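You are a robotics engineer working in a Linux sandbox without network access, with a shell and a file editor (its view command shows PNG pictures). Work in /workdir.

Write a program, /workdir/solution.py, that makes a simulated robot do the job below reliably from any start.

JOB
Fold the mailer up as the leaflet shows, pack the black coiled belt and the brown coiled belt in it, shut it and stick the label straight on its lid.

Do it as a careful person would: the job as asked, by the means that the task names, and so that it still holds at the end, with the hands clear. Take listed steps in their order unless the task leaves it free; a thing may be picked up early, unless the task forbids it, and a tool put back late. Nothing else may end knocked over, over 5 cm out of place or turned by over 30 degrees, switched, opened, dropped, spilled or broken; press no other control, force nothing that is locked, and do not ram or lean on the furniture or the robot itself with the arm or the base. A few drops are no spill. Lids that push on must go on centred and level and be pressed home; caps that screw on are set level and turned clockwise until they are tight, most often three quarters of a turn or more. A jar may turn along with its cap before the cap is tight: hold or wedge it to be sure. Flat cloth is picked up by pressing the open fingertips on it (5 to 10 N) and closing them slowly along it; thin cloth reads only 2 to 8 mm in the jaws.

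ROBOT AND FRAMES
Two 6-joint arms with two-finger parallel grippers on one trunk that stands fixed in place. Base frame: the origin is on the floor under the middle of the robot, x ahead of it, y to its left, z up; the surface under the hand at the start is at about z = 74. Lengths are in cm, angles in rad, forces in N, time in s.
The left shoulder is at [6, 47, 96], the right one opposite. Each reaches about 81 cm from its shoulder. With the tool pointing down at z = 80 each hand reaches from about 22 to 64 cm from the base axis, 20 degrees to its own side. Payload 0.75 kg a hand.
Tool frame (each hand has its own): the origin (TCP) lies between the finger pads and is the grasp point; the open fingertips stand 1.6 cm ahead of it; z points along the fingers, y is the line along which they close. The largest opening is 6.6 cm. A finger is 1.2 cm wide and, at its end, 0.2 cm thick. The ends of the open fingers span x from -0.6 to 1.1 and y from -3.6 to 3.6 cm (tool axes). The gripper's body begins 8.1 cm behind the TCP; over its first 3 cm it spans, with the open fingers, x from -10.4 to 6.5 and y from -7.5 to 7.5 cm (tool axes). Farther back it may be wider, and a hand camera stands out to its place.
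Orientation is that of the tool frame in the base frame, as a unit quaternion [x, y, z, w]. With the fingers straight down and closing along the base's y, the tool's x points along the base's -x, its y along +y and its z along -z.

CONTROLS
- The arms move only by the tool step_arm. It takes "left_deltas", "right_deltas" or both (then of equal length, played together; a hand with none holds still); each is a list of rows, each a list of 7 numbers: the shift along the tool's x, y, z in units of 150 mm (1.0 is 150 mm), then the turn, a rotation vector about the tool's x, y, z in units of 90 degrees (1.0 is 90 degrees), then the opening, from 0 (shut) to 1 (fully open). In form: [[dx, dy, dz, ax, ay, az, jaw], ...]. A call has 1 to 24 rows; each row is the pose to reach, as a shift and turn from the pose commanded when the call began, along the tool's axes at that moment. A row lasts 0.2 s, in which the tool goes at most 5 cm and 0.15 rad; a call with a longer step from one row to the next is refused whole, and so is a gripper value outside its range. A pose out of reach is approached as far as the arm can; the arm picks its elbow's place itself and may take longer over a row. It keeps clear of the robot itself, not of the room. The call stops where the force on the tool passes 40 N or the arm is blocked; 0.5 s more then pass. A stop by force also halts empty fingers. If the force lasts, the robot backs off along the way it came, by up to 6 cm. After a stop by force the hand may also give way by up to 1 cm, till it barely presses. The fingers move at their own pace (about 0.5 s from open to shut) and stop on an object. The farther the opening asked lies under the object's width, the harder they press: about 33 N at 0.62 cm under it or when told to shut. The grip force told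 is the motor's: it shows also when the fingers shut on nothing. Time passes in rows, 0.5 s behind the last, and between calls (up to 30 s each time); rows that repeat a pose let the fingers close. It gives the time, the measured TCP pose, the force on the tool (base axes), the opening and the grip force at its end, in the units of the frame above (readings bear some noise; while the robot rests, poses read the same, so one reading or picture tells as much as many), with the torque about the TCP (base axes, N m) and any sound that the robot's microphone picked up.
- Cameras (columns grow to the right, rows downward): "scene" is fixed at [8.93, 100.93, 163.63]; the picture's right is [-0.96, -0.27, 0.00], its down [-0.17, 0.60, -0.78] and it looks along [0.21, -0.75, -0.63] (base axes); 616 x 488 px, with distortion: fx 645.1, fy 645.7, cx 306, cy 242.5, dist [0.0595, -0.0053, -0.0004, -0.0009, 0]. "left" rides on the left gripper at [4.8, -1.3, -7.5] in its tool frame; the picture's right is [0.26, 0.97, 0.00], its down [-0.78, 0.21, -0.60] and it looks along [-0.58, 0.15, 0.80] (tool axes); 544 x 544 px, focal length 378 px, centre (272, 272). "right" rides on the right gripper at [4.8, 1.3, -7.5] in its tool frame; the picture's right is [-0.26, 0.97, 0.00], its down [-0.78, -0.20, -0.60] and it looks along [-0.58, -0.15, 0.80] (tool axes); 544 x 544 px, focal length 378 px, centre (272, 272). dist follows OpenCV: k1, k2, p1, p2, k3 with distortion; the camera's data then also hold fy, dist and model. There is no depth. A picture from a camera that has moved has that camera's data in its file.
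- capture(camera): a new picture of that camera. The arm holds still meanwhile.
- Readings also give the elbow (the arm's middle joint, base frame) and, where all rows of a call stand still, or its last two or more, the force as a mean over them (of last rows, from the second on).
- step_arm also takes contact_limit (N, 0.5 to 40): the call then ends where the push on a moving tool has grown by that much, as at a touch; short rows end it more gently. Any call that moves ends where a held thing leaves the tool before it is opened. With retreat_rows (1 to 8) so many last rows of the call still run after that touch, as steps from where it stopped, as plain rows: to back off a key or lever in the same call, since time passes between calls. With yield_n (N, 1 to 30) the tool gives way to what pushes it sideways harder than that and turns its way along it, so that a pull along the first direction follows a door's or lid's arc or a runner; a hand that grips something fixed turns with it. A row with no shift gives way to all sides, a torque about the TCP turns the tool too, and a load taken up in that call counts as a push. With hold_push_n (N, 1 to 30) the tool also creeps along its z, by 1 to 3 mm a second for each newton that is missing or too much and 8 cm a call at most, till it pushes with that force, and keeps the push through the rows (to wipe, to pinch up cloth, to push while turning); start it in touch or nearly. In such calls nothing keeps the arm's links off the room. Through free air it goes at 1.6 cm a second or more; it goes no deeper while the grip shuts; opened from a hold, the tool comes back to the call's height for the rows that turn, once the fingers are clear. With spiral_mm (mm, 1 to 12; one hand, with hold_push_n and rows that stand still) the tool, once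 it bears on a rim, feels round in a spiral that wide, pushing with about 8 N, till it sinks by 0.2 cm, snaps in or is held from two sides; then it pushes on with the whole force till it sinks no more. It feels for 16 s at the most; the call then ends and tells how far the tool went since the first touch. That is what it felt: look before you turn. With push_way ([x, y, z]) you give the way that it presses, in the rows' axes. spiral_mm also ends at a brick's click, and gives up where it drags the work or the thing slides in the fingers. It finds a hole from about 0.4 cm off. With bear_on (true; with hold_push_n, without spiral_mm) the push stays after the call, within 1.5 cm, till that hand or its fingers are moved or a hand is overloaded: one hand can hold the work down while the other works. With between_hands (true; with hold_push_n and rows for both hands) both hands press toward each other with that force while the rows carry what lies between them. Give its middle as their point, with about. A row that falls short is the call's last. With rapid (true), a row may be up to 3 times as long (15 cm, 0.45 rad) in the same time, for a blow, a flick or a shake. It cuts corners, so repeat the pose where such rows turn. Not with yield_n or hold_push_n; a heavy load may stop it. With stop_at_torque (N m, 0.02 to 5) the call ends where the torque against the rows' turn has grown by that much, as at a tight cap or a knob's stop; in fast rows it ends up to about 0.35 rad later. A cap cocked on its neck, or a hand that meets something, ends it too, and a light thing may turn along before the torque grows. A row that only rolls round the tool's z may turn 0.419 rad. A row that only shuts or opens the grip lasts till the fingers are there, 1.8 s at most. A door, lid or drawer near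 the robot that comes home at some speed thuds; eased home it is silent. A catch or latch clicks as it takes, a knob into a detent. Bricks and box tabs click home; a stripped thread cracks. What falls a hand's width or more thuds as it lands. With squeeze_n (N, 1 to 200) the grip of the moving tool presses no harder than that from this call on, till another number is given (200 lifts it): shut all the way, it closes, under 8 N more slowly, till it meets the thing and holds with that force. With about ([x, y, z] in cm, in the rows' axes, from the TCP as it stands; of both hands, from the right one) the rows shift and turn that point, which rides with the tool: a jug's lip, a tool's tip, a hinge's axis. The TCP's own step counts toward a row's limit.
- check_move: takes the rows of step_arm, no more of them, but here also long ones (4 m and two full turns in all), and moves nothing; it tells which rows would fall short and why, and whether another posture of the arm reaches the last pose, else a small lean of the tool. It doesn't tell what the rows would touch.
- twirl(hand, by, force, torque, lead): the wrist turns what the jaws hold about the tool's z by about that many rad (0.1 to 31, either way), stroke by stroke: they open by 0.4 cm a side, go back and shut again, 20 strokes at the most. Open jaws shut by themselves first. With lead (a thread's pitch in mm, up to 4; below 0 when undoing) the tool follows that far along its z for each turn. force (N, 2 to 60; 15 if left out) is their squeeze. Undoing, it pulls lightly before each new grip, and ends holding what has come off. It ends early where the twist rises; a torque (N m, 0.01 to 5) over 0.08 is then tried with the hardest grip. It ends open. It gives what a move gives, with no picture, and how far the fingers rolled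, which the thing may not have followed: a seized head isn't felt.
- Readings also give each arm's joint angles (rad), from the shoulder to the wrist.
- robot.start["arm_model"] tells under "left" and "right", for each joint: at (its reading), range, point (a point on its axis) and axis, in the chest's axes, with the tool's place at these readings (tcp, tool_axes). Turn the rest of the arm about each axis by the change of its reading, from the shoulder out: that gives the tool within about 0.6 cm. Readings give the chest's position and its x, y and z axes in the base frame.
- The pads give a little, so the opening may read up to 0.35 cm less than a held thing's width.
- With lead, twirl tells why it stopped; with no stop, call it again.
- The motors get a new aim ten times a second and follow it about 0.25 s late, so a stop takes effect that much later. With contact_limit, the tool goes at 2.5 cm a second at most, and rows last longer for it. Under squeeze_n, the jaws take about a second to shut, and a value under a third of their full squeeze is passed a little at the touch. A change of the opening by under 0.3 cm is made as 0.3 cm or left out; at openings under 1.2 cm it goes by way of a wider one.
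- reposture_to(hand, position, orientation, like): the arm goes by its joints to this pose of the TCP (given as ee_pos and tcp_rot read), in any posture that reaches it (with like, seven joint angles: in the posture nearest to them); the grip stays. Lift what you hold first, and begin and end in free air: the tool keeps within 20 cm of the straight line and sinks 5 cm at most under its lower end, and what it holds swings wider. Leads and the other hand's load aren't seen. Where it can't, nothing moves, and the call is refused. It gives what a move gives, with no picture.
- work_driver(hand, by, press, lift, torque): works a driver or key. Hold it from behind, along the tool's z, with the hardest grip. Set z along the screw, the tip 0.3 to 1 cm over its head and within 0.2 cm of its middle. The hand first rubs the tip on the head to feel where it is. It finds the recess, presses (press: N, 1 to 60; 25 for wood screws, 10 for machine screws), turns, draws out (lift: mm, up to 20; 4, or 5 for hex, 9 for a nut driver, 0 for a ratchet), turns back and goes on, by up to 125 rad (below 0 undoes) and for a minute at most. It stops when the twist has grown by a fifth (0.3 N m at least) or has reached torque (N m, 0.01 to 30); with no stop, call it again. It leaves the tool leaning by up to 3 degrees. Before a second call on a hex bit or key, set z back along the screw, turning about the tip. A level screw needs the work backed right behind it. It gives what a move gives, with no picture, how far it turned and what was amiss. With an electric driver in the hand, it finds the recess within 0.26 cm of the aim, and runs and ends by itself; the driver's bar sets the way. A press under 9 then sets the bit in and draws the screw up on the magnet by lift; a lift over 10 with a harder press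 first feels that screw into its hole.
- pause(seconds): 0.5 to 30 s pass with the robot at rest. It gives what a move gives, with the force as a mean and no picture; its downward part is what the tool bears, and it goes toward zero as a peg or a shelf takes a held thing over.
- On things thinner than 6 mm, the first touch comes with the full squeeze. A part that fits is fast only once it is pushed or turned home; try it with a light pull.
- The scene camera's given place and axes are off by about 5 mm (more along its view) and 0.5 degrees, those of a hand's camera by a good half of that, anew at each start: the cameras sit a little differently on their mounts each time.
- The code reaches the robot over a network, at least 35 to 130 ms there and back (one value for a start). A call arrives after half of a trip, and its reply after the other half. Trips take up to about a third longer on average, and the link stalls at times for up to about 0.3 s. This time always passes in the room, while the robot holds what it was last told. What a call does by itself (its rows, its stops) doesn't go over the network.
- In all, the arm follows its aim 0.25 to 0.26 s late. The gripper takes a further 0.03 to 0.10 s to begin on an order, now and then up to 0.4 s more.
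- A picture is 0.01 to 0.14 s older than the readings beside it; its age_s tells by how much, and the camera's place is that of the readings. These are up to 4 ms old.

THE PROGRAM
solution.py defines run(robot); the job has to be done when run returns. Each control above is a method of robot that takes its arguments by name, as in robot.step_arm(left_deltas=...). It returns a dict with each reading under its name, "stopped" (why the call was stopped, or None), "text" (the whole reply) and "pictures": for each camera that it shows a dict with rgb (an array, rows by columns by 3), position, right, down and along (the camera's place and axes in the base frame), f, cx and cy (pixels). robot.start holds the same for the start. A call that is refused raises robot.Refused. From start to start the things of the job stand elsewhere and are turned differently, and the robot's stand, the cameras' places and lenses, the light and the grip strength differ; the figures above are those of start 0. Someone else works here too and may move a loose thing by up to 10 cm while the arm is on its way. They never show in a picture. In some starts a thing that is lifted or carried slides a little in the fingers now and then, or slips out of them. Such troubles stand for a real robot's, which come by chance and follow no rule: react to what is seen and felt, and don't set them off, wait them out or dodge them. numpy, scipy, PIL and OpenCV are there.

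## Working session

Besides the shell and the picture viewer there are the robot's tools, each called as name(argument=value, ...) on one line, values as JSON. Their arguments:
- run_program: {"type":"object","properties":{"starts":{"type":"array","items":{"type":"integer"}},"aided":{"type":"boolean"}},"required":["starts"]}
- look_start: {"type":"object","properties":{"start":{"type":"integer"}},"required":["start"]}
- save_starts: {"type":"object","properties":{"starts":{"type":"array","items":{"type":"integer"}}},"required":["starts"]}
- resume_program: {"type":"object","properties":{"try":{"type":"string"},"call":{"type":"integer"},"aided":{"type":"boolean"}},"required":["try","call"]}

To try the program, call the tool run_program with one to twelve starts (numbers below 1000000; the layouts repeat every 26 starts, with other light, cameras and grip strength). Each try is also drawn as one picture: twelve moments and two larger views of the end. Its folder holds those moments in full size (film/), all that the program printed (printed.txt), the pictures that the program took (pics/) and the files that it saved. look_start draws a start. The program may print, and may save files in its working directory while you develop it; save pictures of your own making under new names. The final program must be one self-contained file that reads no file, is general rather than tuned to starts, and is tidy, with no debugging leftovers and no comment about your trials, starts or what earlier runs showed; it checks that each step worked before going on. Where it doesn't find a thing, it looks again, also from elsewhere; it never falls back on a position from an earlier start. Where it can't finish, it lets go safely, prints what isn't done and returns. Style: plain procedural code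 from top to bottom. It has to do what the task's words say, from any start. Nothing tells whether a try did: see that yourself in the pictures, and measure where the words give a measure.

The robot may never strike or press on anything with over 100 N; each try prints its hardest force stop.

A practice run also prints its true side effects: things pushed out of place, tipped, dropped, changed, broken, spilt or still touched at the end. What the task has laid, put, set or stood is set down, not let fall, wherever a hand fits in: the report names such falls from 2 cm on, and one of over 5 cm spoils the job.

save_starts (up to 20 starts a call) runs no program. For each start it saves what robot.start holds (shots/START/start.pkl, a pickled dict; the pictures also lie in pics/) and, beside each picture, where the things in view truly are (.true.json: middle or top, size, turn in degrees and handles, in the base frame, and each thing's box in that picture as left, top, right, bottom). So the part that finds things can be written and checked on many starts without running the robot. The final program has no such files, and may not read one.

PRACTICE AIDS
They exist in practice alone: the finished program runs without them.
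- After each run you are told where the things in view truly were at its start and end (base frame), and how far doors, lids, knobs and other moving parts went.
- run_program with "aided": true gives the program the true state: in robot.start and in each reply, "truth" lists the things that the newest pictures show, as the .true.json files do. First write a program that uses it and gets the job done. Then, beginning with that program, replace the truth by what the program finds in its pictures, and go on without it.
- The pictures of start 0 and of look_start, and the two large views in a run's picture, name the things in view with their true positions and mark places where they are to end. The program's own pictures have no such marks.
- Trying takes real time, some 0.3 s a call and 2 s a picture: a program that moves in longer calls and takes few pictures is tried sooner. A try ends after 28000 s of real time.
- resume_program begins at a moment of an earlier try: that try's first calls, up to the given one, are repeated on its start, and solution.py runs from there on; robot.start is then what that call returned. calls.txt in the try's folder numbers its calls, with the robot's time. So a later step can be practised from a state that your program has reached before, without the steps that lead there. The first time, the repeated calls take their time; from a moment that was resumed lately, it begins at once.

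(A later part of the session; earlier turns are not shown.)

run_program(starts=[130,131,133,134,135,136,138,139,141,155], aided=true)

```text
start 130: the program ran to its end; ended at 1560 s after 614 calls; force stops 0; side effects: none; picture: runs/084_start130/film.png
truly, at the start (base frame, cm): mailer middle [28.7, 4.7, 74.1], turned -110.0 degrees; coiled belt middle [27.4, 33.0, 74.9], turned -168.0 degrees; mailer inside top [29.1, 4.6, 74.3], turned -110.0 degrees; coiled belt middle [59.0, 10.9, 74.9], turned 33.0 degrees; label middle [38.0, -30.9, 81.5], turned -101.0 degrees; coiled belt middle [43.4, 30.8, 74.9], turned -130.0 degrees; mailer right back ear middle [32.5, -8.1, 74.1], turned to 0.0 degrees (shut 90.0, open 0.0); mailer left inner wall middle [35.1, 21.9, 74.1], turned to -0.0 degrees (shut 90.0, open 0.0); mailer right lid wing middle [40.4, -10.1, 74.1], turned to 0.0 degrees (shut 90.0, open 0.0); mailer left wall top middle [34.0, 18.9, 74.1], turned to -0.0 degrees (shut 90.0, open 0.0); mailer right outer wall middle [24.6, -6.3, 74.1], turned to -0.0 degrees (shut 90.0, open 0.0); mailer right wall top middle [23.5, -9.4, 74.1], turned to -0.0 degrees (shut 90.0, open 0.0); mailer right inner wall middle [22.4, -12.4, 74.1], turned to -0.0 degrees (shut 90.0, open 0.0); mailer back wall middle [36.3, 1.9, 74.1], turned to -0.0 degrees (shut 90.0, open 0.0); mailer lid middle [43.8, -0.9, 74.1], turned to -0.0 degrees (shut 90.0, open 0.0); mailer left outer wall middle [32.9, 15.8, 74.1], turned to -0.0 degrees (shut 90.0, open 0.0)
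truly, at the end (base frame, cm): label middle [41.9, 8.4, 80.0], turned -78.0 degrees; label feeder middle [42.2, -31.7, 77.7], turned -101.0 degrees; mailer left wall top middle [39.6, 19.2, 80.0], turned to 93.3 degrees (shut 90.0, open 0.0); coiled belt middle [43.4, 30.8, 74.9], turned -130.0 degrees; mailer left outer wall middle [39.5, 19.5, 77.1], turned to 89.5 degrees (shut 90.0, open 0.0); mailer left lid wing middle [39.9, 18.1, 77.7], turned to 99.1 degrees (shut 90.0, open 0.0); mailer lid middle [41.3, 10.8, 79.8], turned to 91.5 degrees (shut 90.0, open 0.0); mailer front wall middle [36.1, 9.8, 77.1], turned to 89.2 degrees (shut 90.0, open 0.0); mailer tuck flap middle [36.4, 9.9, 77.0], turned to 88.1 degrees (shut 90.0, open 0.0); mailer back wall middle [46.2, 11.8, 77.1], turned to 91.2 degrees (shut 90.0, open 0.0); floor fan vanes middle [37.6, 77.2, 99.0], turned to 0.0 degrees (shut 0.0, open 180.0); mailer right wall top middle [42.9, 2.4, 80.0], turned to 94.8 degrees (shut 90.0, open 0.0); mailer right inner wall middle [42.8, 2.8, 77.1], turned to 84.5 degrees (shut 90.0, open 0.0); mailer right outer wall middle [43.0, 2.1, 77.1], turned to 89.6 degrees (shut 90.0, open 0.0)
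truly, parts that move: mailer right back ear turns from 90 (shut) to 0 (open) degrees: 0 at the start, -15.7 to 153.5 on the way, 89.5 at the end; mailer left inner wall turns from 90 (shut) to 0 (open) degrees: -0 at the start, -0.2 to 110.4 on the way, 86 at the end; mailer right lid wing turns from 90 (shut) to 0 (open) degrees: 0 at the start, -1 to 167.4 on the way, 99.6 at the end; mailer left wall top turns from 90 (shut) to 0 (open) degrees: -0 at the start, -1.2 to 95.1 on the way, 93.3 at the end; mailer right outer wall turns from 90 (shut) to 0 (open) degrees: -0 at the start, -9.8 to 90.4 on the way, 89.6 at the end; mailer right wall top turns from 90 (shut) to 0 (open) degrees: -0 at the start, -0.5 to 99.4 on the way, 94.8 at the end; mailer right inner wall turns from 90 (shut) to 0 (open) degrees: -0 at the start, -0 to 109.9 on the way, 84.5 at the end; mailer back wall turns from 90 (shut) to 0 (open) degrees: -0 at the start, -0 to 143.3 on the way, 91.2 at the end

start 131: the program ran to its end; ended at 1085 s after 391 calls; force stops 0; side effects: none; picture: runs/084_start131/film.png
truly, at the start (base frame, cm): mailer middle [37.0, -4.6, 74.1], turned -124.0 degrees; coiled belt middle [55.3, 24.9, 74.9], turned 30.0 degrees; mailer inside top [37.3, -4.8, 74.3], turned -124.0 degrees; coiled belt middle [30.1, 36.6, 74.9], turned -123.0 degrees; label middle [43.9, -31.5, 81.5], turned -128.0 degrees; mailer left front ear middle [36.3, 8.8, 74.1], turned to -0.0 degrees (shut 90.0, open 0.0); coiled belt middle [43.4, 30.8, 74.9], turned -130.0 degrees; mailer left inner wall middle [47.1, 10.6, 74.1], turned to -0.0 degrees (shut 90.0, open 0.0); mailer left wall top middle [45.4, 8.0, 74.1], turned to -0.0 degrees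 (shut 90.0, open 0.0); mailer left outer wall middle [43.5, 5.2, 74.1], turned to -0.0 degrees (shut 90.0, open 0.0); mailer right front ear middle [24.4, -9.1, 74.1], turned to -0.0 degrees (shut 90.0, open 0.0); mailer right outer wall middle [30.5, -14.4, 74.1], turned to -0.0 degrees (shut 90.0, open 0.0); mailer front wall middle [30.3, -0.1, 74.1], turned to 0.0 degrees (shut 90.0, open 0.0); mailer right wall top middle [28.7, -17.2, 74.1], turned to -0.0 degrees (shut 90.0, open 0.0); mailer right inner wall middle [26.9, -19.8, 74.1], turned to -0.0 degrees (shut 90.0, open 0.0); mailer right back ear middle [37.7, -17.9, 74.1], turned to 0.0 degrees (shut 90.0, open 0.0)
truly, at the end (base frame, cm): mailer middle [35.7, -10.1, 74.2], turned -98.0 degrees; coiled belt middle [55.3, 24.9, 74.9], turned 30.0 degrees; mailer inside top [36.1, -10.1, 74.3], turned -98.0 degrees; label middle [43.9, -31.5, 81.5], turned -128.0 degrees; mailer right inner wall middle [33.1, -28.2, 74.1], turned to 0.2 degrees (shut 90.0, open 0.0); mailer right front ear middle [28.2, -19.8, 76.9], turned to -12.9 degrees (shut 90.0, open 0.0); mailer right wall top middle [33.6, -25.0, 74.2], turned to -0.2 degrees (shut 90.0, open 0.0); label feeder middle [47.3, -34.1, 77.7], turned -128.0 degrees; mailer right outer wall middle [34.1, -21.7, 74.2], turned to 0.0 degrees (shut 90.0, open 0.0); mailer right lid wing middle [47.5, -21.7, 81.4], turned to 0.1 degrees (shut 90.0, open 0.0); mailer right back ear middle [41.4, -21.7, 76.0], turned to 0.1 degrees (shut 90.0, open 0.0); mailer front wall middle [30.2, -9.3, 77.0], turned to 82.4 degrees (shut 90.0, open 0.0); mailer lid middle [48.9, -11.9, 81.4], turned to -0.2 degrees (shut 90.0, open 0.0); mailer back wall middle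 [43.0, -11.1, 76.1], turned to 41.8 degrees (shut 90.0, open 0.0); mailer tuck flap middle [54.5, -12.7, 86.4], turned to -0.0 degrees (shut 90.0, open 0.0); mailer left inner wall middle [38.3, 8.0, 74.2], turned to 0.1 degrees (shut 90.0, open 0.0)
truly, parts that move: mailer left front ear turns from 90 (shut) to 0 (open) degrees: -0 at the start, -27.9 to 1.1 on the way, -13.1 at the end; mailer left inner wall turns from 90 (shut) to 0 (open) degrees: -0 at the start, -0 to 0.3 on the way, 0.1 at the end; mailer left wall top turns from 90 (shut) to 0 (open) degrees: -0 at the start, -0.2 to 1 on the way, -0.1 at the end; mailer left outer wall turns from 90 (shut) to 0 (open) degrees: -0 at the start, -1.3 to 0.9 on the way, 0 at the end; mailer right front ear turns from 90 (shut) to 0 (open) degrees: -0 at the start, -27.9 to 0.3 on the way, -12.9 at the end; mailer right outer wall turns from 90 (shut) to 0 (open) degrees: -0 at the start, -0 to 0.2 on the way, 0 at the end; mailer front wall turns from 90 (shut) to 0 (open) degrees: 0 at the start, 0 to 146.7 on the way, 82.4 at the end; mailer right wall top turns from 90 (shut) to 0 (open) degrees: -0 at the start, -0.3 to -0 on the way, -0.2 at the end

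start 133: the program ran to its end; ended at 2025 s after 835 calls; force stops 1, the hardest at 49 N; side effects: none; picture: runs/084_start133/film.png
truly, at the start (base frame, cm): mailer middle [34.5, -0.2, 74.1], turned -122.0 degrees; coiled belt middle [57.8, 29.9, 74.9], turned -177.0 degrees; mailer inside top [34.8, -0.4, 74.3], turned -122.0 degrees; coiled belt middle [34.8, 22.9, 74.9], turned 113.0 degrees; label middle [34.4, -30.5, 81.5], turned -71.0 degrees; mailer right back ear middle [35.6, -13.5, 74.1], turned to 0.0 degrees (shut 90.0, open 0.0); mailer right outer wall middle [28.3, -10.2, 74.1], turned to -0.0 degrees (shut 90.0, open 0.0); mailer back wall middle [41.4, -4.5, 74.1], turned to -0.0 degrees (shut 90.0, open 0.0); mailer right wall top middle [26.5, -13.0, 74.1], turned to -0.0 degrees (shut 90.0, open 0.0); mailer right inner wall middle [24.8, -15.7, 74.1], turned to -0.0 degrees (shut 90.0, open 0.0); mailer right lid wing middle [42.9, -17.0, 74.1], turned to 0.0 degrees (shut 90.0, open 0.0); mailer right front ear middle [22.1, -5.1, 74.1], turned to -0.0 degrees (shut 90.0, open 0.0); mailer lid middle [48.1, -8.6, 74.1], turned to -0.0 degrees (shut 90.0, open 0.0); mailer front wall middle [27.6, 4.1, 74.1], turned to 0.0 degrees (shut 90.0, open 0.0); label feeder middle [38.5, -29.1, 77.7], turned -71.0 degrees; mailer left front ear middle [33.4, 13.2, 74.1], turned to -0.0 degrees (shut 90.0, open 0.0)
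truly, at the end (base frame, cm): label middle [42.6, 8.7, 80.3], turned -66.0 degrees; label feeder middle [38.5, -29.1, 77.7], turned -71.0 degrees; mailer left wall top middle [41.2, 19.3, 80.1], turned to 75.7 degrees (shut 90.0, open 0.0); coiled belt middle [43.4, 35.8, 74.9], turned -130.0 degrees; mailer left outer wall middle [41.1, 19.6, 77.1], turned to 89.7 degrees (shut 90.0, open 0.0); mailer left inner wall middle [41.4, 19.0, 77.3], turned to 103.4 degrees (shut 90.0, open 0.0); mailer left lid wing middle [41.8, 18.4, 77.7], turned to 96.3 degrees (shut 90.0, open 0.0); mailer lid middle [44.7, 11.5, 79.8], turned to 91.3 degrees (shut 90.0, open 0.0); mailer front wall middle [39.9, 9.4, 77.1], turned to 88.7 degrees (shut 90.0, open 0.0); mailer tuck flap middle [40.2, 9.5, 77.0], turned to 88.2 degrees (shut 90.0, open 0.0); mailer back wall middle [49.3, 13.6, 77.1], turned to 91.3 degrees (shut 90.0, open 0.0); mailer right wall top middle [48.1, 3.7, 80.0], turned to 94.1 degrees (shut 90.0, open 0.0); mailer right inner wall middle [48.0, 4.1, 77.1], turned to 85.2 degrees (shut 90.0, open 0.0)
truly, parts that move: mailer right back ear turns from 90 (shut) to 0 (open) degrees: 0 at the start, -17.6 to 151.8 on the way, 89.5 at the end; mailer right outer wall turns from 90 (shut) to 0 (open) degrees: -0 at the start, -11.8 to 90.5 on the way, 89.6 at the end; mailer back wall turns from 90 (shut) to 0 (open) degrees: -0 at the start, -0 to 101.7 on the way, 91.3 at the end; mailer right wall top turns from 90 (shut) to 0 (open) degrees: -0 at the start, -0.7 to 99.6 on the way, 94.1 at the end; mailer right inner wall turns from 90 (shut) to 0 (open) degrees: -0 at the start, -0 to 109.8 on the way, 85.2 at the end; mailer right lid wing turns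 from 90 (shut) to 0 (open) degrees: 0 at the start, -0.5 to 159.7 on the way, 94.6 at the end; mailer right front ear turns from 90 (shut) to 0 (open) degrees: -0 at the start, -19.5 to 136.5 on the way, 89.4 at the end; mailer lid turns from 90 (shut) to 0 (open) degrees: -0 at the start, -9.2 to 92.2 on the way, 91.3 at the end

start 134: the program ran to its end; ended at 1608 s after 602 calls; force stops 0; side effects: none; picture: runs/084_start134/film.png
truly, at the start (base frame, cm): mailer middle [28.2, 7.5, 74.1], turned -107.0 degrees; coiled belt middle [52.2, 20.6, 74.9], turned 123.0 degrees; mailer inside top [28.6, 7.3, 74.3], turned -107.0 degrees; coiled belt middle [52.3, 30.2, 74.9], turned 98.0 degrees; label middle [41.1, -31.9, 81.5], turned -53.0 degrees; mailer right back ear middle [32.7, -5.1, 74.1], turned to 0.0 degrees (shut 90.0, open 0.0); mailer right lid wing middle [40.8, -6.6, 74.1], turned to 0.0 degrees (shut 90.0, open 0.0); mailer back wall middle [36.0, 5.1, 74.1], turned to -0.0 degrees (shut 90.0, open 0.0); mailer lid middle [43.6, 2.8, 74.1], turned to -0.0 degrees (shut 90.0, open 0.0); mailer tuck flap middle [50.8, 0.6, 74.1], turned to -0.0 degrees (shut 90.0, open 0.0); label feeder middle [44.6, -29.3, 77.7], turned -53.0 degrees; mailer left inner wall middle [33.6, 25.0, 74.1], turned to -0.0 degrees (shut 90.0, open 0.0); mailer left wall top middle [32.6, 21.9, 74.1], turned to -0.0 degrees (shut 90.0, open 0.0); mailer left outer wall middle [31.7, 18.8, 74.1], turned to -0.0 degrees (shut 90.0, open 0.0); mailer left back ear middle [39.0, 15.4, 74.1], turned to 0.0 degrees (shut 90.0, open 0.0); mailer front wall middle [20.5, 9.8, 74.1], turned to 0.0 degrees (shut 90.0, open 0.0)
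truly, at the end (base frame, cm): label middle [41.0, 8.3, 80.0], turned -72.0 degrees; coiled belt middle [38.4, 35.8, 74.9], turned -130.0 degrees; mailer left wall top middle [38.1, 19.0, 80.0], turned to 92.7 degrees (shut 90.0, open 0.0); label feeder middle [44.6, -29.3, 77.7], turned -53.0 degrees; mailer left outer wall middle [38.0, 19.4, 77.1], turned to 89.5 degrees (shut 90.0, open 0.0); mailer left inner wall middle [38.2, 18.7, 77.2], turned to 86.6 degrees (shut 90.0, open 0.0); mailer left lid wing middle [38.6, 18.0, 77.7], turned to 97.9 degrees (shut 90.0, open 0.0); mailer lid middle [40.6, 10.9, 79.8], turned to 91.5 degrees (shut 90.0, open 0.0); mailer front wall middle [35.6, 9.4, 77.1], turned to 89.3 degrees (shut 90.0, open 0.0); mailer tuck flap middle [35.9, 9.5, 77.0], turned to 88.1 degrees (shut 90.0, open 0.0); mailer back wall middle [45.5, 12.3, 77.1], turned to 91.2 degrees (shut 90.0, open 0.0); mailer right wall top middle [43.0, 2.7, 80.0], turned to 94.8 degrees (shut 90.0, open 0.0); mailer right inner wall middle [42.9, 3.1, 77.1], turned to 84.5 degrees (shut 90.0, open 0.0); mailer right outer wall middle [43.1, 2.4, 77.1], turned to 89.6 degrees (shut 90.0, open 0.0)
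truly, parts that move: mailer right back ear turns from 90 (shut) to 0 (open) degrees: 0 at the start, -18.2 to 154.3 on the way, 89.5 at the end; mailer right lid wing turns from 90 (shut) to 0 (open) degrees: 0 at the start, -1.8 to 166.9 on the way, 99.2 at the end; mailer back wall turns from 90 (shut) to 0 (open) degrees: -0 at the start, -0 to 144.2 on the way, 91.2 at the end; mailer lid turns from 90 (shut) to 0 (open) degrees: -0 at the start, -10.8 to 91.5 on the way, 91.5 at the end; mailer tuck flap turns from 90 (shut) to 0 (open) degrees: -0 at the start, -0 to 116.9 on the way, 88.1 at the end; mailer left inner wall turns from 90 (shut) to 0 (open) degrees: -0 at the start, -0 to 110.2 on the way, 86.6 at the end; mailer left wall top turns from 90 (shut) to 0 (open) degrees: -0 at the start, -1.3 to 95.7 on the way, 92.7 at the end; mailer left outer wall turns from 90 (shut) to 0 (open) degrees: -0 at the start, -1.4 to 91 on the way, 89.5 at the end

start 135: the program ran to its end; ended at 1525 s after 584 calls; force stops 0; side effects: none; picture: runs/084_start135/film.png
truly, at the start (base frame, cm): mailer middle [34.6, -2.6, 74.1], turned -73.0 degrees; coiled belt middle [48.4, 22.2, 74.9], turned 87.0 degrees; mailer inside top [35.0, -2.4, 74.3], turned -73.0 degrees; coiled belt middle [68.5, 34.0, 74.9], turned 136.0 degrees; label middle [54.5, -35.3, 81.5], turned -95.0 degrees; mailer left inner wall middle [29.3, 15.0, 74.1], turned to -0.0 degrees (shut 90.0, open 0.0); mailer left wall top middle [30.2, 11.9, 74.1], turned to -0.0 degrees (shut 90.0, open 0.0); mailer left outer wall middle [31.2, 8.7, 74.1], turned to -0.0 degrees (shut 90.0, open 0.0); mailer right outer wall middle [38.0, -13.9, 74.1], turned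 to -0.0 degrees (shut 90.0, open 0.0); mailer right front ear middle [30.0, -15.1, 74.1], turned to -0.0 degrees (shut 90.0, open 0.0); mailer left back ear middle [39.1, 10.0, 74.1], turned to 0.0 degrees (shut 90.0, open 0.0); mailer right wall top middle [38.9, -17.0, 74.1], turned to -0.0 degrees (shut 90.0, open 0.0); mailer front wall middle [26.8, -4.9, 74.1], turned to 0.0 degrees (shut 90.0, open 0.0); mailer right inner wall middle [39.8, -20.1, 74.1], turned to -0.0 degrees (shut 90.0, open 0.0); mailer right back ear middle [45.3, -10.6, 74.1], turned to 0.0 degrees (shut 90.0, open 0.0); mailer left front ear middle [23.9, 5.4, 74.1], turned to -0.0 degrees (shut 90.0, open 0.0)
truly, at the end (base frame, cm): mailer middle [42.4, 7.3, 74.1], turned -79.0 degrees; coiled belt middle [42.6, 10.4, 75.2], turned -172.0 degrees; mailer inside top [42.8, 7.3, 74.3], turned -79.0 degrees; coiled belt middle [77.4, 33.6, 74.9], turned 134.0 degrees; label middle [54.5, -35.3, 81.5], turned -95.0 degrees; mailer left lid wing middle [44.2, 15.1, 85.1], turned to 98.7 degrees (shut 90.0, open 0.0); mailer left wall top middle [40.8, 15.6, 80.0], turned to 90.8 degrees (shut 90.0, open 0.0); coiled belt middle [48.4, 30.8, 74.9], turned -130.0 degrees; mailer left outer wall middle [40.7, 16.0, 77.1], turned to 89.5 degrees (shut 90.0, open 0.0); mailer left inner wall middle [40.8, 15.3, 77.2], turned to 88.5 degrees (shut 90.0, open 0.0); mailer tuck flap middle [45.5, 7.9, 91.1], turned to 67.5 degrees (shut 90.0, open 0.0); mailer lid middle [47.7, 8.3, 85.0], turned to -1.2 degrees (shut 90.0, open 0.0); label feeder middle [58.8, -35.7, 77.7], turned -95.0 degrees; mailer front wall middle [37.3, 6.3, 77.1], turned to 89.5 degrees (shut 90.0, open 0.0); mailer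 back wall middle [47.5, 8.3, 77.1], turned to 89.4 degrees (shut 90.0, open 0.0); mailer right lid wing middle [47.0, 0.7, 85.1], turned to 99.9 degrees (shut 90.0, open 0.0)
truly, parts that move: mailer left inner wall turns from 90 (shut) to 0 (open) degrees: -0 at the start, -0.1 to 110.9 on the way, 88.5 at the end; mailer left wall top turns from 90 (shut) to 0 (open) degrees: -0 at the start, -0.5 to 96.1 on the way, 90.8 at the end; mailer left outer wall turns from 90 (shut) to 0 (open) degrees: -0 at the start, -1.2 to 91.2 on the way, 89.5 at the end; mailer right outer wall turns from 90 (shut) to 0 (open) degrees: -0 at the start, -9.8 to 90.5 on the way, 89.5 at the end; mailer right front ear turns from 90 (shut) to 0 (open) degrees: -0 at the start, -17.5 to 136.7 on the way, 89.4 at the end; mailer left back ear turns from 90 (shut) to 0 (open) degrees: 0 at the start, -67.8 to 148.6 on the way, 89.4 at the end; mailer right wall top turns from 90 (shut) to 0 (open) degrees: -0 at the start, -0.4 to 99.3 on the way, 84.2 at the end; mailer front wall turns from 90 (shut) to 0 (open) degrees: 0 at the start, 0 to 142.7 on the way, 89.5 at the end

start 136: the program ran to its end; ended at 1591 s after 626 calls; force stops 0; side effects: none; picture: runs/084_start136/film.png
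truly, at the start (base frame, cm): mailer middle [38.4, -1.3, 74.1], turned -83.0 degrees; coiled belt middle [36.1, 33.1, 74.9], turned -99.0 degrees; mailer inside top [38.8, -1.2, 74.3], turned -83.0 degrees; coiled belt middle [50.4, 21.1, 74.9], turned -51.0 degrees; label middle [61.4, -34.3, 81.5], turned -121.0 degrees; mailer left inner wall middle [36.4, 16.9, 74.1], turned to -0.0 degrees (shut 90.0, open 0.0); mailer right wall top middle [40.2, -16.3, 74.1], turned to -0.0 degrees (shut 90.0, open 0.0); mailer right inner wall middle [40.5, -19.4, 74.1], turned to -0.0 degrees (shut 90.0, open 0.0); mailer right outer wall middle [39.8, -13.0, 74.1], turned to -0.0 degrees (shut 90.0, open 0.0); mailer left wall top middle [36.7, 13.7, 74.1], turned to -0.0 degrees (shut 90.0, open 0.0); coiled belt middle [48.4, 30.8, 74.9], turned -130.0 degrees; mailer right front ear middle [31.8, -12.8, 74.1], turned to -0.0 degrees (shut 90.0, open 0.0); mailer left outer wall middle [37.1, 10.5, 74.1], turned to -0.0 degrees (shut 90.0, open 0.0); mailer left back ear middle [45.1, 10.3, 74.1], turned to 0.0 degrees (shut 90.0, open 0.0); mailer right back ear middle [47.6, -11.0, 74.1], turned to 0.0 degrees (shut 90.0, open 0.0); mailer left lid wing middle [53.3, 10.3, 74.1], turned to 0.0 degrees (shut 90.0, open 0.0)
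truly, at the end (base frame, cm): label middle [41.4, 3.2, 80.0], turned -72.0 degrees; mailer left wall top middle [38.3, 13.9, 80.1], turned to 86.0 degrees (shut 90.0, open 0.0); coiled belt middle [48.4, 30.8, 74.9], turned -130.0 degrees; mailer left outer wall middle [38.2, 14.2, 77.1], turned to 89.5 degrees (shut 90.0, open 0.0); mailer left inner wall middle [38.4, 13.6, 77.2], turned to 93.3 degrees (shut 90.0, open 0.0); mailer left lid wing middle [38.7, 12.9, 77.7], turned to 98.3 degrees (shut 90.0, open 0.0); mailer lid middle [40.8, 5.8, 79.8], turned to 91.5 degrees (shut 90.0, open 0.0); mailer front wall middle [35.9, 4.2, 77.1], turned to 89.3 degrees (shut 90.0, open 0.0); mailer tuck flap middle [36.1, 4.3, 77.0], turned to 88.1 degrees (shut 90.0, open 0.0); mailer back wall middle [45.7, 7.3, 77.1], turned to 91.2 degrees (shut 90.0, open 0.0); mailer right wall top middle [43.4, -2.3, 80.0], turned to 94.8 degrees (shut 90.0, open 0.0); floor fan vanes middle [42.6, 77.2, 99.0], turned to 0.0 degrees (shut 0.0, open 180.0); mailer right outer wall middle [43.5, -2.6, 77.1], turned to 89.6 degrees (shut 90.0, open 0.0); mailer right inner wall middle [43.3, -2.0, 77.1], turned to 84.5 degrees (shut 90.0, open 0.0); label feeder middle [65.1, -36.5, 77.7], turned -121.0 degrees
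truly, parts that move: mailer left inner wall turns from 90 (shut) to 0 (open) degrees: -0 at the start, -0 to 110.5 on the way, 93.3 at the end; mailer right wall top turns from 90 (shut) to 0 (open) degrees: -0 at the start, -0.3 to 99.4 on the way, 94.8 at the end; mailer right inner wall turns from 90 (shut) to 0 (open) degrees: -0 at the start, -0.1 to 109.5 on the way, 84.5 at the end; mailer right outer wall turns from 90 (shut) to 0 (open) degrees: -0 at the start, -10.4 to 90.4 on the way, 89.6 at the end; mailer left wall top turns from 90 (shut) to 0 (open) degrees: -0 at the start, -0.6 to 93.7 on the way, 86 at the end; mailer right front ear turns from 90 (shut) to 0 (open) degrees: -0 at the start, -20.2 to 135.7 on the way, 89.4 at the end; mailer left outer wall turns from 90 (shut) to 0 (open) degrees: -0 at the start, -1.7 to 90.5 on the way, 89.5 at the end; mailer left back ear turns from 90 (shut) to 0 (open) degrees: 0 at the start, -66.6 to 144.5 on the way, 89.5 at the end

start 138: the program ran to its end; ended at 1686 s after 652 calls; force stops 0; side effects: none; picture: runs/084_start138/film.png
truly, at the start (base frame, cm): mailer middle [30.3, -2.6, 74.1], turned -127.0 degrees; coiled belt middle [33.3, 37.0, 74.9], turned -69.0 degrees; mailer inside top [30.7, -2.8, 74.3], turned -127.0 degrees; coiled belt middle [54.1, 15.8, 74.9], turned 148.0 degrees; label middle [52.1, -27.5, 81.5], turned -100.0 degrees; mailer left front ear middle [30.4, 10.8, 74.1], turned to -0.0 degrees (shut 90.0, open 0.0); mailer left wall top middle [39.4, 9.5, 74.1], turned to -0.0 degrees (shut 90.0, open 0.0); mailer left outer wall middle [37.4, 6.8, 74.1], turned to -0.0 degrees (shut 90.0, open 0.0); mailer left inner wall middle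 [41.3, 12.0, 74.1], turned to -0.0 degrees (shut 90.0, open 0.0); mailer front wall middle [23.9, 2.3, 74.1], turned to 0.0 degrees (shut 90.0, open 0.0); coiled belt middle [43.4, 25.8, 74.9], turned -130.0 degrees; mailer left back ear middle [43.2, 1.2, 74.1], turned to 0.0 degrees (shut 90.0, open 0.0); mailer right outer wall middle [23.3, -12.0, 74.1], turned to -0.0 degrees (shut 90.0, open 0.0); mailer right back ear middle [30.3, -16.0, 74.1], turned to 0.0 degrees (shut 90.0, open 0.0); mailer back wall middle [36.8, -7.5, 74.1], turned to -0.0 degrees (shut 90.0, open 0.0); mailer right wall top middle [21.3, -14.7, 74.1], turned to -0.0 degrees (shut 90.0, open 0.0)
truly, at the end (base frame, cm): label middle [42.0, 4.4, 80.0], turned -77.0 degrees; mailer left wall top middle [39.5, 15.4, 80.0], turned to 93.4 degrees (shut 90.0, open 0.0); coiled belt middle [43.4, 25.8, 74.9], turned -130.0 degrees; mailer left outer wall middle [39.4, 15.7, 77.1], turned to 89.5 degrees (shut 90.0, open 0.0); mailer left inner wall middle [39.6, 15.0, 77.1], turned to 85.9 degrees (shut 90.0, open 0.0); mailer left lid wing middle [39.9, 14.3, 77.7], turned to 97.5 degrees (shut 90.0, open 0.0); floor fan vanes middle [37.6, 72.2, 99.0], turned to 0.0 degrees (shut 0.0, open 180.0); label feeder middle [56.4, -28.3, 77.7], turned -100.0 degrees; mailer lid middle [41.5, 7.1, 79.8], turned to 91.5 degrees (shut 90.0, open 0.0); mailer front wall middle [36.4, 5.9, 77.1], turned to 89.3 degrees (shut 90.0, open 0.0); mailer tuck flap middle [36.7, 6.0, 77.0], turned to 88.1 degrees (shut 90.0, open 0.0); mailer back wall middle [46.4, 8.2, 77.1], turned to 91.2 degrees (shut 90.0, open 0.0); mailer right wall top middle [43.4, -1.2, 80.0], turned to 94.7 degrees (shut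 90.0, open 0.0)
truly, parts that move: mailer left front ear turns from 90 (shut) to 0 (open) degrees: -0 at the start, -27.1 to 141.8 on the way, 89.4 at the end; mailer left wall top turns from 90 (shut) to 0 (open) degrees: -0 at the start, -0.4 to 95.4 on the way, 93.4 at the end; mailer left outer wall turns from 90 (shut) to 0 (open) degrees: -0 at the start, -1.2 to 90.5 on the way, 89.5 at the end; mailer left inner wall turns from 90 (shut) to 0 (open) degrees: -0 at the start, -0.1 to 109.4 on the way, 85.9 at the end; mailer front wall turns from 90 (shut) to 0 (open) degrees: 0 at the start, 0 to 146.1 on the way, 89.3 at the end; mailer left back ear turns from 90 (shut) to 0 (open) degrees: 0 at the start, -67.3 to 146.6 on the way, 89.5 at the end; mailer right outer wall turns from 90 (shut) to 0 (open) degrees: -0 at the start, -8 to 90.5 on the way, 89.6 at the end; mailer right back ear turns from 90 (shut) to 0 (open) degrees: 0 at the start, -13 to 154.6 on the way, 89.5 at the end

start 139: the program ran to its end; ended at 1447 s after 566 calls; force stops 0; side effects: none; picture: runs/084_start139/film.png
truly, at the start (base frame, cm): mailer middle [35.7, 5.9, 74.1], turned -94.0 degrees; coiled belt middle [58.0, 30.3, 74.9], turned -62.0 degrees; mailer inside top [36.1, 5.9, 74.3], turned -94.0 degrees; coiled belt middle [61.2, 15.0, 74.9], turned -19.0 degrees; label middle [32.1, -29.2, 81.5], turned -97.0 degrees; mailer right front ear middle [27.1, -4.3, 74.1], turned to -0.0 degrees (shut 90.0, open 0.0); mailer left front ear middle [28.4, 17.1, 74.1], turned to -0.0 degrees (shut 90.0, open 0.0); mailer right wall top middle [34.8, -9.1, 74.1], turned to -0.0 degrees (shut 90.0, open 0.0); mailer right outer wall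 middle [35.0, -5.9, 74.1], turned to -0.0 degrees (shut 90.0, open 0.0); mailer left outer wall middle [36.5, 17.7, 74.1], turned to -0.0 degrees (shut 90.0, open 0.0); mailer right inner wall middle [34.6, -12.3, 74.1], turned to -0.0 degrees (shut 90.0, open 0.0); mailer left wall top middle [36.7, 21.0, 74.1], turned to -0.0 degrees (shut 90.0, open 0.0); mailer front wall middle [27.7, 6.4, 74.1], turned to 0.0 degrees (shut 90.0, open 0.0); mailer left inner wall middle [36.9, 24.2, 74.1], turned to -0.0 degrees (shut 90.0, open 0.0); mailer left back ear middle [44.3, 16.2, 74.1], turned to 0.0 degrees (shut 90.0, open 0.0); mailer right back ear middle [43.0, -5.3, 74.1], turned to 0.0 degrees (shut 90.0, open 0.0)
truly, at the end (base frame, cm): label middle [42.5, 5.8, 80.0], turned -61.0 degrees; label feeder middle [36.4, -29.8, 77.7], turned -97.0 degrees; mailer left wall top middle [37.3, 16.1, 80.0], turned to 90.6 degrees (shut 90.0, open 0.0); coiled belt middle [43.4, 30.8, 74.9], turned -130.0 degrees; mailer left outer wall middle [37.1, 16.4, 77.1], turned to 89.5 degrees (shut 90.0, open 0.0); mailer left lid wing middle [37.8, 15.3, 77.7], turned to 94.8 degrees (shut 90.0, open 0.0); mailer lid middle [41.3, 8.6, 79.8], turned to 91.5 degrees (shut 90.0, open 0.0); mailer front wall middle [36.7, 6.1, 77.1], turned to 89.2 degrees (shut 90.0, open 0.0); mailer tuck flap middle [37.0, 6.3, 77.0], turned to 88.1 degrees (shut 90.0, open 0.0); mailer back wall middle [45.8, 11.0, 77.1], turned to 91.2 degrees (shut 90.0, open 0.0); floor fan vanes middle [37.6, 77.2, 99.0], turned to 0.0 degrees (shut 0.0, open 180.0)
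truly, parts that move: mailer right front ear turns from 90 (shut) to 0 (open) degrees: -0 at the start, -22.1 to 134.7 on the way, 89.4 at the end; mailer left front ear turns from 90 (shut) to 0 (open) degrees: -0 at the start, -22.1 to 137.7 on the way, 89.4 at the end; mailer right wall top turns from 90 (shut) to 0 (open) degrees: -0 at the start, -0.5 to 99.4 on the way, 94.7 at the end; mailer right outer wall turns from 90 (shut) to 0 (open) degrees: -0 at the start, -11.5 to 90.4 on the way, 89.6 at the end; mailer left outer wall turns from 90 (shut) to 0 (open) degrees: -0 at the start, -1.4 to 91.1 on the way, 89.5 at the end; mailer right inner wall turns from 90 (shut) to 0 (open) degrees: -0 at the start, -0 to 110 on the way, 84.5 at the end; mailer left wall top turns from 90 (shut) to 0 (open) degrees: -0 at the start, -0.6 to 94.8 on the way, 90.6 at the end; mailer front wall turns from 90 (shut) to 0 (open) degrees: 0 at the start, 0 to 144.3 on the way, 89.2 at the end

start 141: the program ran to its end; ended at 1453 s after 561 calls; force stops 0; side effects: none; picture: runs/084_start141/film.png
truly, at the start (base frame, cm): mailer middle [34.1, -4.6, 74.1], turned -75.0 degrees; coiled belt middle [29.9, 41.6, 74.9], turned 114.0 degrees; mailer inside top [34.5, -4.5, 74.3], turned -75.0 degrees; coiled belt middle [55.1, 24.7, 74.9], turned -73.0 degrees; label middle [52.3, -30.7, 81.5], turned -112.0 degrees; mailer left inner wall middle [29.5, 13.0, 74.1], turned to -0.0 degrees (shut 90.0, open 0.0); mailer left wall top middle [30.3, 9.9, 74.1], turned to -0.0 degrees (shut 90.0, open 0.0); mailer front wall middle [26.3, -6.7, 74.1], turned to 0.0 degrees (shut 90.0, open 0.0); mailer left outer wall middle [31.1, 6.8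, 74.1], turned to -0.0 degrees (shut 90.0, open 0.0); mailer right front ear middle [29.2, -17.1, 74.1], turned to -0.0 degrees (shut 90.0, open 0.0); mailer left back ear middle [39.1, 7.8, 74.1], turned to 0.0 degrees (shut 90.0, open 0.0); mailer right outer wall middle [37.2, -16.0, 74.1], turned to -0.0 degrees (shut 90.0, open 0.0); mailer left front ear middle [23.7, 3.7, 74.1], turned to -0.0 degrees (shut 90.0, open 0.0); coiled belt middle [43.4, 30.8, 74.9], turned -130.0 degrees; mailer right wall top middle [38.0, -19.2, 74.1], turned to -0.0 degrees (shut 90.0, open 0.0); mailer left lid wing middle [47.2, 9.0, 74.1], turned to 0.0 degrees (shut 90.0, open 0.0)
truly, at the end (base frame, cm): label middle [40.8, 0.1, 80.0], turned -60.0 degrees; coiled belt middle [43.4, 30.8, 74.9], turned -130.0 degrees; mailer left wall top middle [35.9, 10.3, 80.0], turned to 93.4 degrees (shut 90.0, open 0.0); mailer left outer wall middle [35.7, 10.6, 77.1], turned to 89.5 degrees (shut 90.0, open 0.0); mailer left inner wall middle [36.1, 9.9, 77.1], turned to 85.9 degrees (shut 90.0, open 0.0); mailer left lid wing middle [36.6, 9.4, 77.7], turned to 98.4 degrees (shut 90.0, open 0.0); label feeder middle [56.3, -32.3, 77.7], turned -112.0 degrees; mailer lid middle [40.2, 2.9, 79.8], turned to 91.5 degrees (shut 90.0, open 0.0); mailer right wall top middle [44.4, -4.5, 80.0], turned to 94.6 degrees (shut 90.0, open 0.0); floor fan vanes middle [37.6, 77.2, 99.0], turned to 0.0 degrees (shut 0.0, open 180.0); mailer back wall middle [44.5, 5.4, 77.1], turned to 91.2 degrees (shut 90.0, open 0.0); mailer right outer wall middle [44.5, -4.8, 77.1], turned to 89.6 degrees (shut 90.0, open 0.0); mailer right inner wall middle [44.2, -4.2, 77.1], turned to 84.7 degrees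 (shut 90.0, open 0.0); mailer tuck flap middle [35.9, 0.5, 77.0], turned to 88.1 degrees (shut 90.0, open 0.0); mailer front wall middle [35.6, 0.3, 77.1], turned to 89.2 degrees (shut 90.0, open 0.0)
truly, parts that move: mailer left inner wall turns from 90 (shut) to 0 (open) degrees: -0 at the start, -0 to 110.3 on the way, 85.9 at the end; mailer left wall top turns from 90 (shut) to 0 (open) degrees: -0 at the start, -0.6 to 97.3 on the way, 93.4 at the end; mailer front wall turns from 90 (shut) to 0 (open) degrees: 0 at the start, 0 to 145.3 on the way, 89.2 at the end; mailer left outer wall turns from 90 (shut) to 0 (open) degrees: -0 at the start, -0.7 to 90.8 on the way, 89.5 at the end; mailer right front ear turns from 90 (shut) to 0 (open) degrees: -0 at the start, -24.7 to 134.6 on the way, 89.4 at the end; mailer left back ear turns from 90 (shut) to 0 (open) degrees: 0 at the start, -67.7 to 148.8 on the way, 89.5 at the end; mailer right outer wall turns from 90 (shut) to 0 (open) degrees: -0 at the start, -7.3 to 90.4 on the way, 89.6 at the end; mailer left front ear turns from 90 (shut) to 0 (open) degrees: -0 at the start, -24.7 to 145.1 on the way, 89.4 at the end

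start 155: the program ran to its end; ended at 1878 s after 688 calls; force stops 1, the hardest at 44 N; side effects: none; picture: runs/084_start155/film.png
truly, at the start (base frame, cm): mailer middle [37.7, -1.6, 74.1], turned -147.0 degrees; coiled belt middle [59.2, 15.9, 74.9], turned 114.0 degrees; mailer inside top [37.9, -1.9, 74.3], turned -147.0 degrees; coiled belt middle [63.2, -20.6, 74.9], turned 4.0 degrees; label middle [34.5, -32.3, 81.5], turned -134.0 degrees; mailer front wall middle [33.3, 5.2, 74.1], turned to 0.0 degrees (shut 90.0, open 0.0); mailer left front ear middle [42.4, 10.9, 74.1], turned to -0.0 degrees (shut 90.0, open 0.0); mailer left outer wall middle [47.6, 4.8, 74.1], turned to -0.0 degrees (shut 90.0, open 0.0); mailer right front ear middle [24.4, -0.7, 74.1], turned to -0.0 degrees (shut 90.0, open 0.0); mailer right lid wing middle [38.1, -20.4, 74.1], turned to 0.0 degrees (shut 90.0, open 0.0); mailer left wall top middle [50.4, 6.6, 74.1], turned to -0.0 degrees (shut 90.0, open 0.0); mailer right back ear middle [33.0, -14.1, 74.1], turned to 0.0 degrees (shut 90.0, open 0.0); mailer right outer wall middle [27.8, -8.0, 74.1], turned to -0.0 degrees (shut 90.0, open 0.0); label feeder middle [37.6, -35.3, 77.7], turned -134.0 degrees; mailer back wall middle [42.1, -8.4, 74.1], turned to -0.0 degrees (shut 90.0, open 0.0); mailer left inner wall middle [53.1, 8.3, 74.1], turned to -0.0 degrees (shut 90.0, open 0.0)
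truly, at the end (base frame, cm): mailer middle [48.0, -5.9, 74.1], turned -114.0 degrees; coiled belt middle [60.9, 25.2, 74.9], turned 113.0 degrees; mailer inside top [48.4, -6.1, 74.3], turned -114.0 degrees; coiled belt middle [63.2, -20.6, 74.9], turned 4.0 degrees; label middle [34.5, -32.3, 81.5], turned -134.0 degrees; label feeder middle [37.6, -35.3, 77.7], turned -134.0 degrees; mailer right inner wall middle [40.5, -22.6, 74.2], turned to 0.0 degrees (shut 90.0, open 0.0); mailer right lid wing middle [50.4, -17.8, 84.9], turned to 0.1 degrees (shut 90.0, open 0.0); mailer right wall top middle [41.8, -19.7, 74.2], turned to -0.1 degrees (shut 90.0, open 0.0); mailer right front ear middle [38.4, -13.4, 76.9], turned to -8.5 degrees (shut 90.0, open 0.0); mailer right outer wall middle [43.2, -16.7, 74.2], turned to 0.3 degrees (shut 90.0, open 0.0); mailer right back ear middle [48.6, -18.0, 76.9], turned to 4.0 degrees (shut 90.0, open 0.0); mailer tuck flap middle [55.7, -9.4, 92.3], turned to -0.0 degrees (shut 90.0, open 0.0); mailer lid middle [54.5, -8.8, 84.9], turned to 0.0 degrees (shut 90.0, open 0.0); mailer front wall middle [43.1, -3.7, 77.1], turned to 85.2 degrees (shut 90.0, open 0.0)
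truly, parts that move: mailer front wall turns from 90 (shut) to 0 (open) degrees: 0 at the start, 0 to 143.9 on the way, 85.2 at the end; mailer left front ear turns from 90 (shut) to 0 (open) degrees: -0 at the start, -20.9 to 139.6 on the way, 78.3 at the end; mailer left outer wall turns from 90 (shut) to 0 (open) degrees: -0 at the start, -2.4 to 92.1 on the way, 16 at the end; mailer right front ear turns from 90 (shut) to 0 (open) degrees: -0 at the start, -20.9 to 0.4 on the way, -8.5 at the end; mailer right lid wing turns from 90 (shut) to 0 (open) degrees: 0 at the start, 0 to 0.1 on the way, 0.1 at the end; mailer left wall top turns from 90 (shut) to 0 (open) degrees: -0 at the start, -1.4 to 83.6 on the way, 46.1 at the end; mailer right back ear turns from 90 (shut) to 0 (open) degrees: 0 at the start, -11 to 54.1 on the way, 4 at the end; mailer right outer wall turns from 90 (shut) to 0 (open) degrees: -0 at the start, -14 to 0.9 on the way, 0.3 at the end
```

```bash
cd /workdir; ls; ls runs | tail -20; wc -l src/*.py
```

```text
build.sh
dev
pics
runs
shots
solution.py
src
start0
tmp
080_start117
080_start119
080_start122
080_start123
080_start125
080_start127
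080_start129
081_start114
082_start106
083_start119
084_start130
084_start131
084_start133
084_start134
084_start135
084_start136
084_start138
084_start139
084_start141
084_start155
   348 src/a_core.py
   226 src/b_vision.py
   238 src/c_setup.py
   209 src/d_room.py
   246 src/e_track.py
   253 src/f_hold.py
   287 src/g_fold.py
   183 src/h_pack.py
   182 src/i_shut.py
   127 src/y_main.py
   125 src/z_dev.py
  2424 total
```

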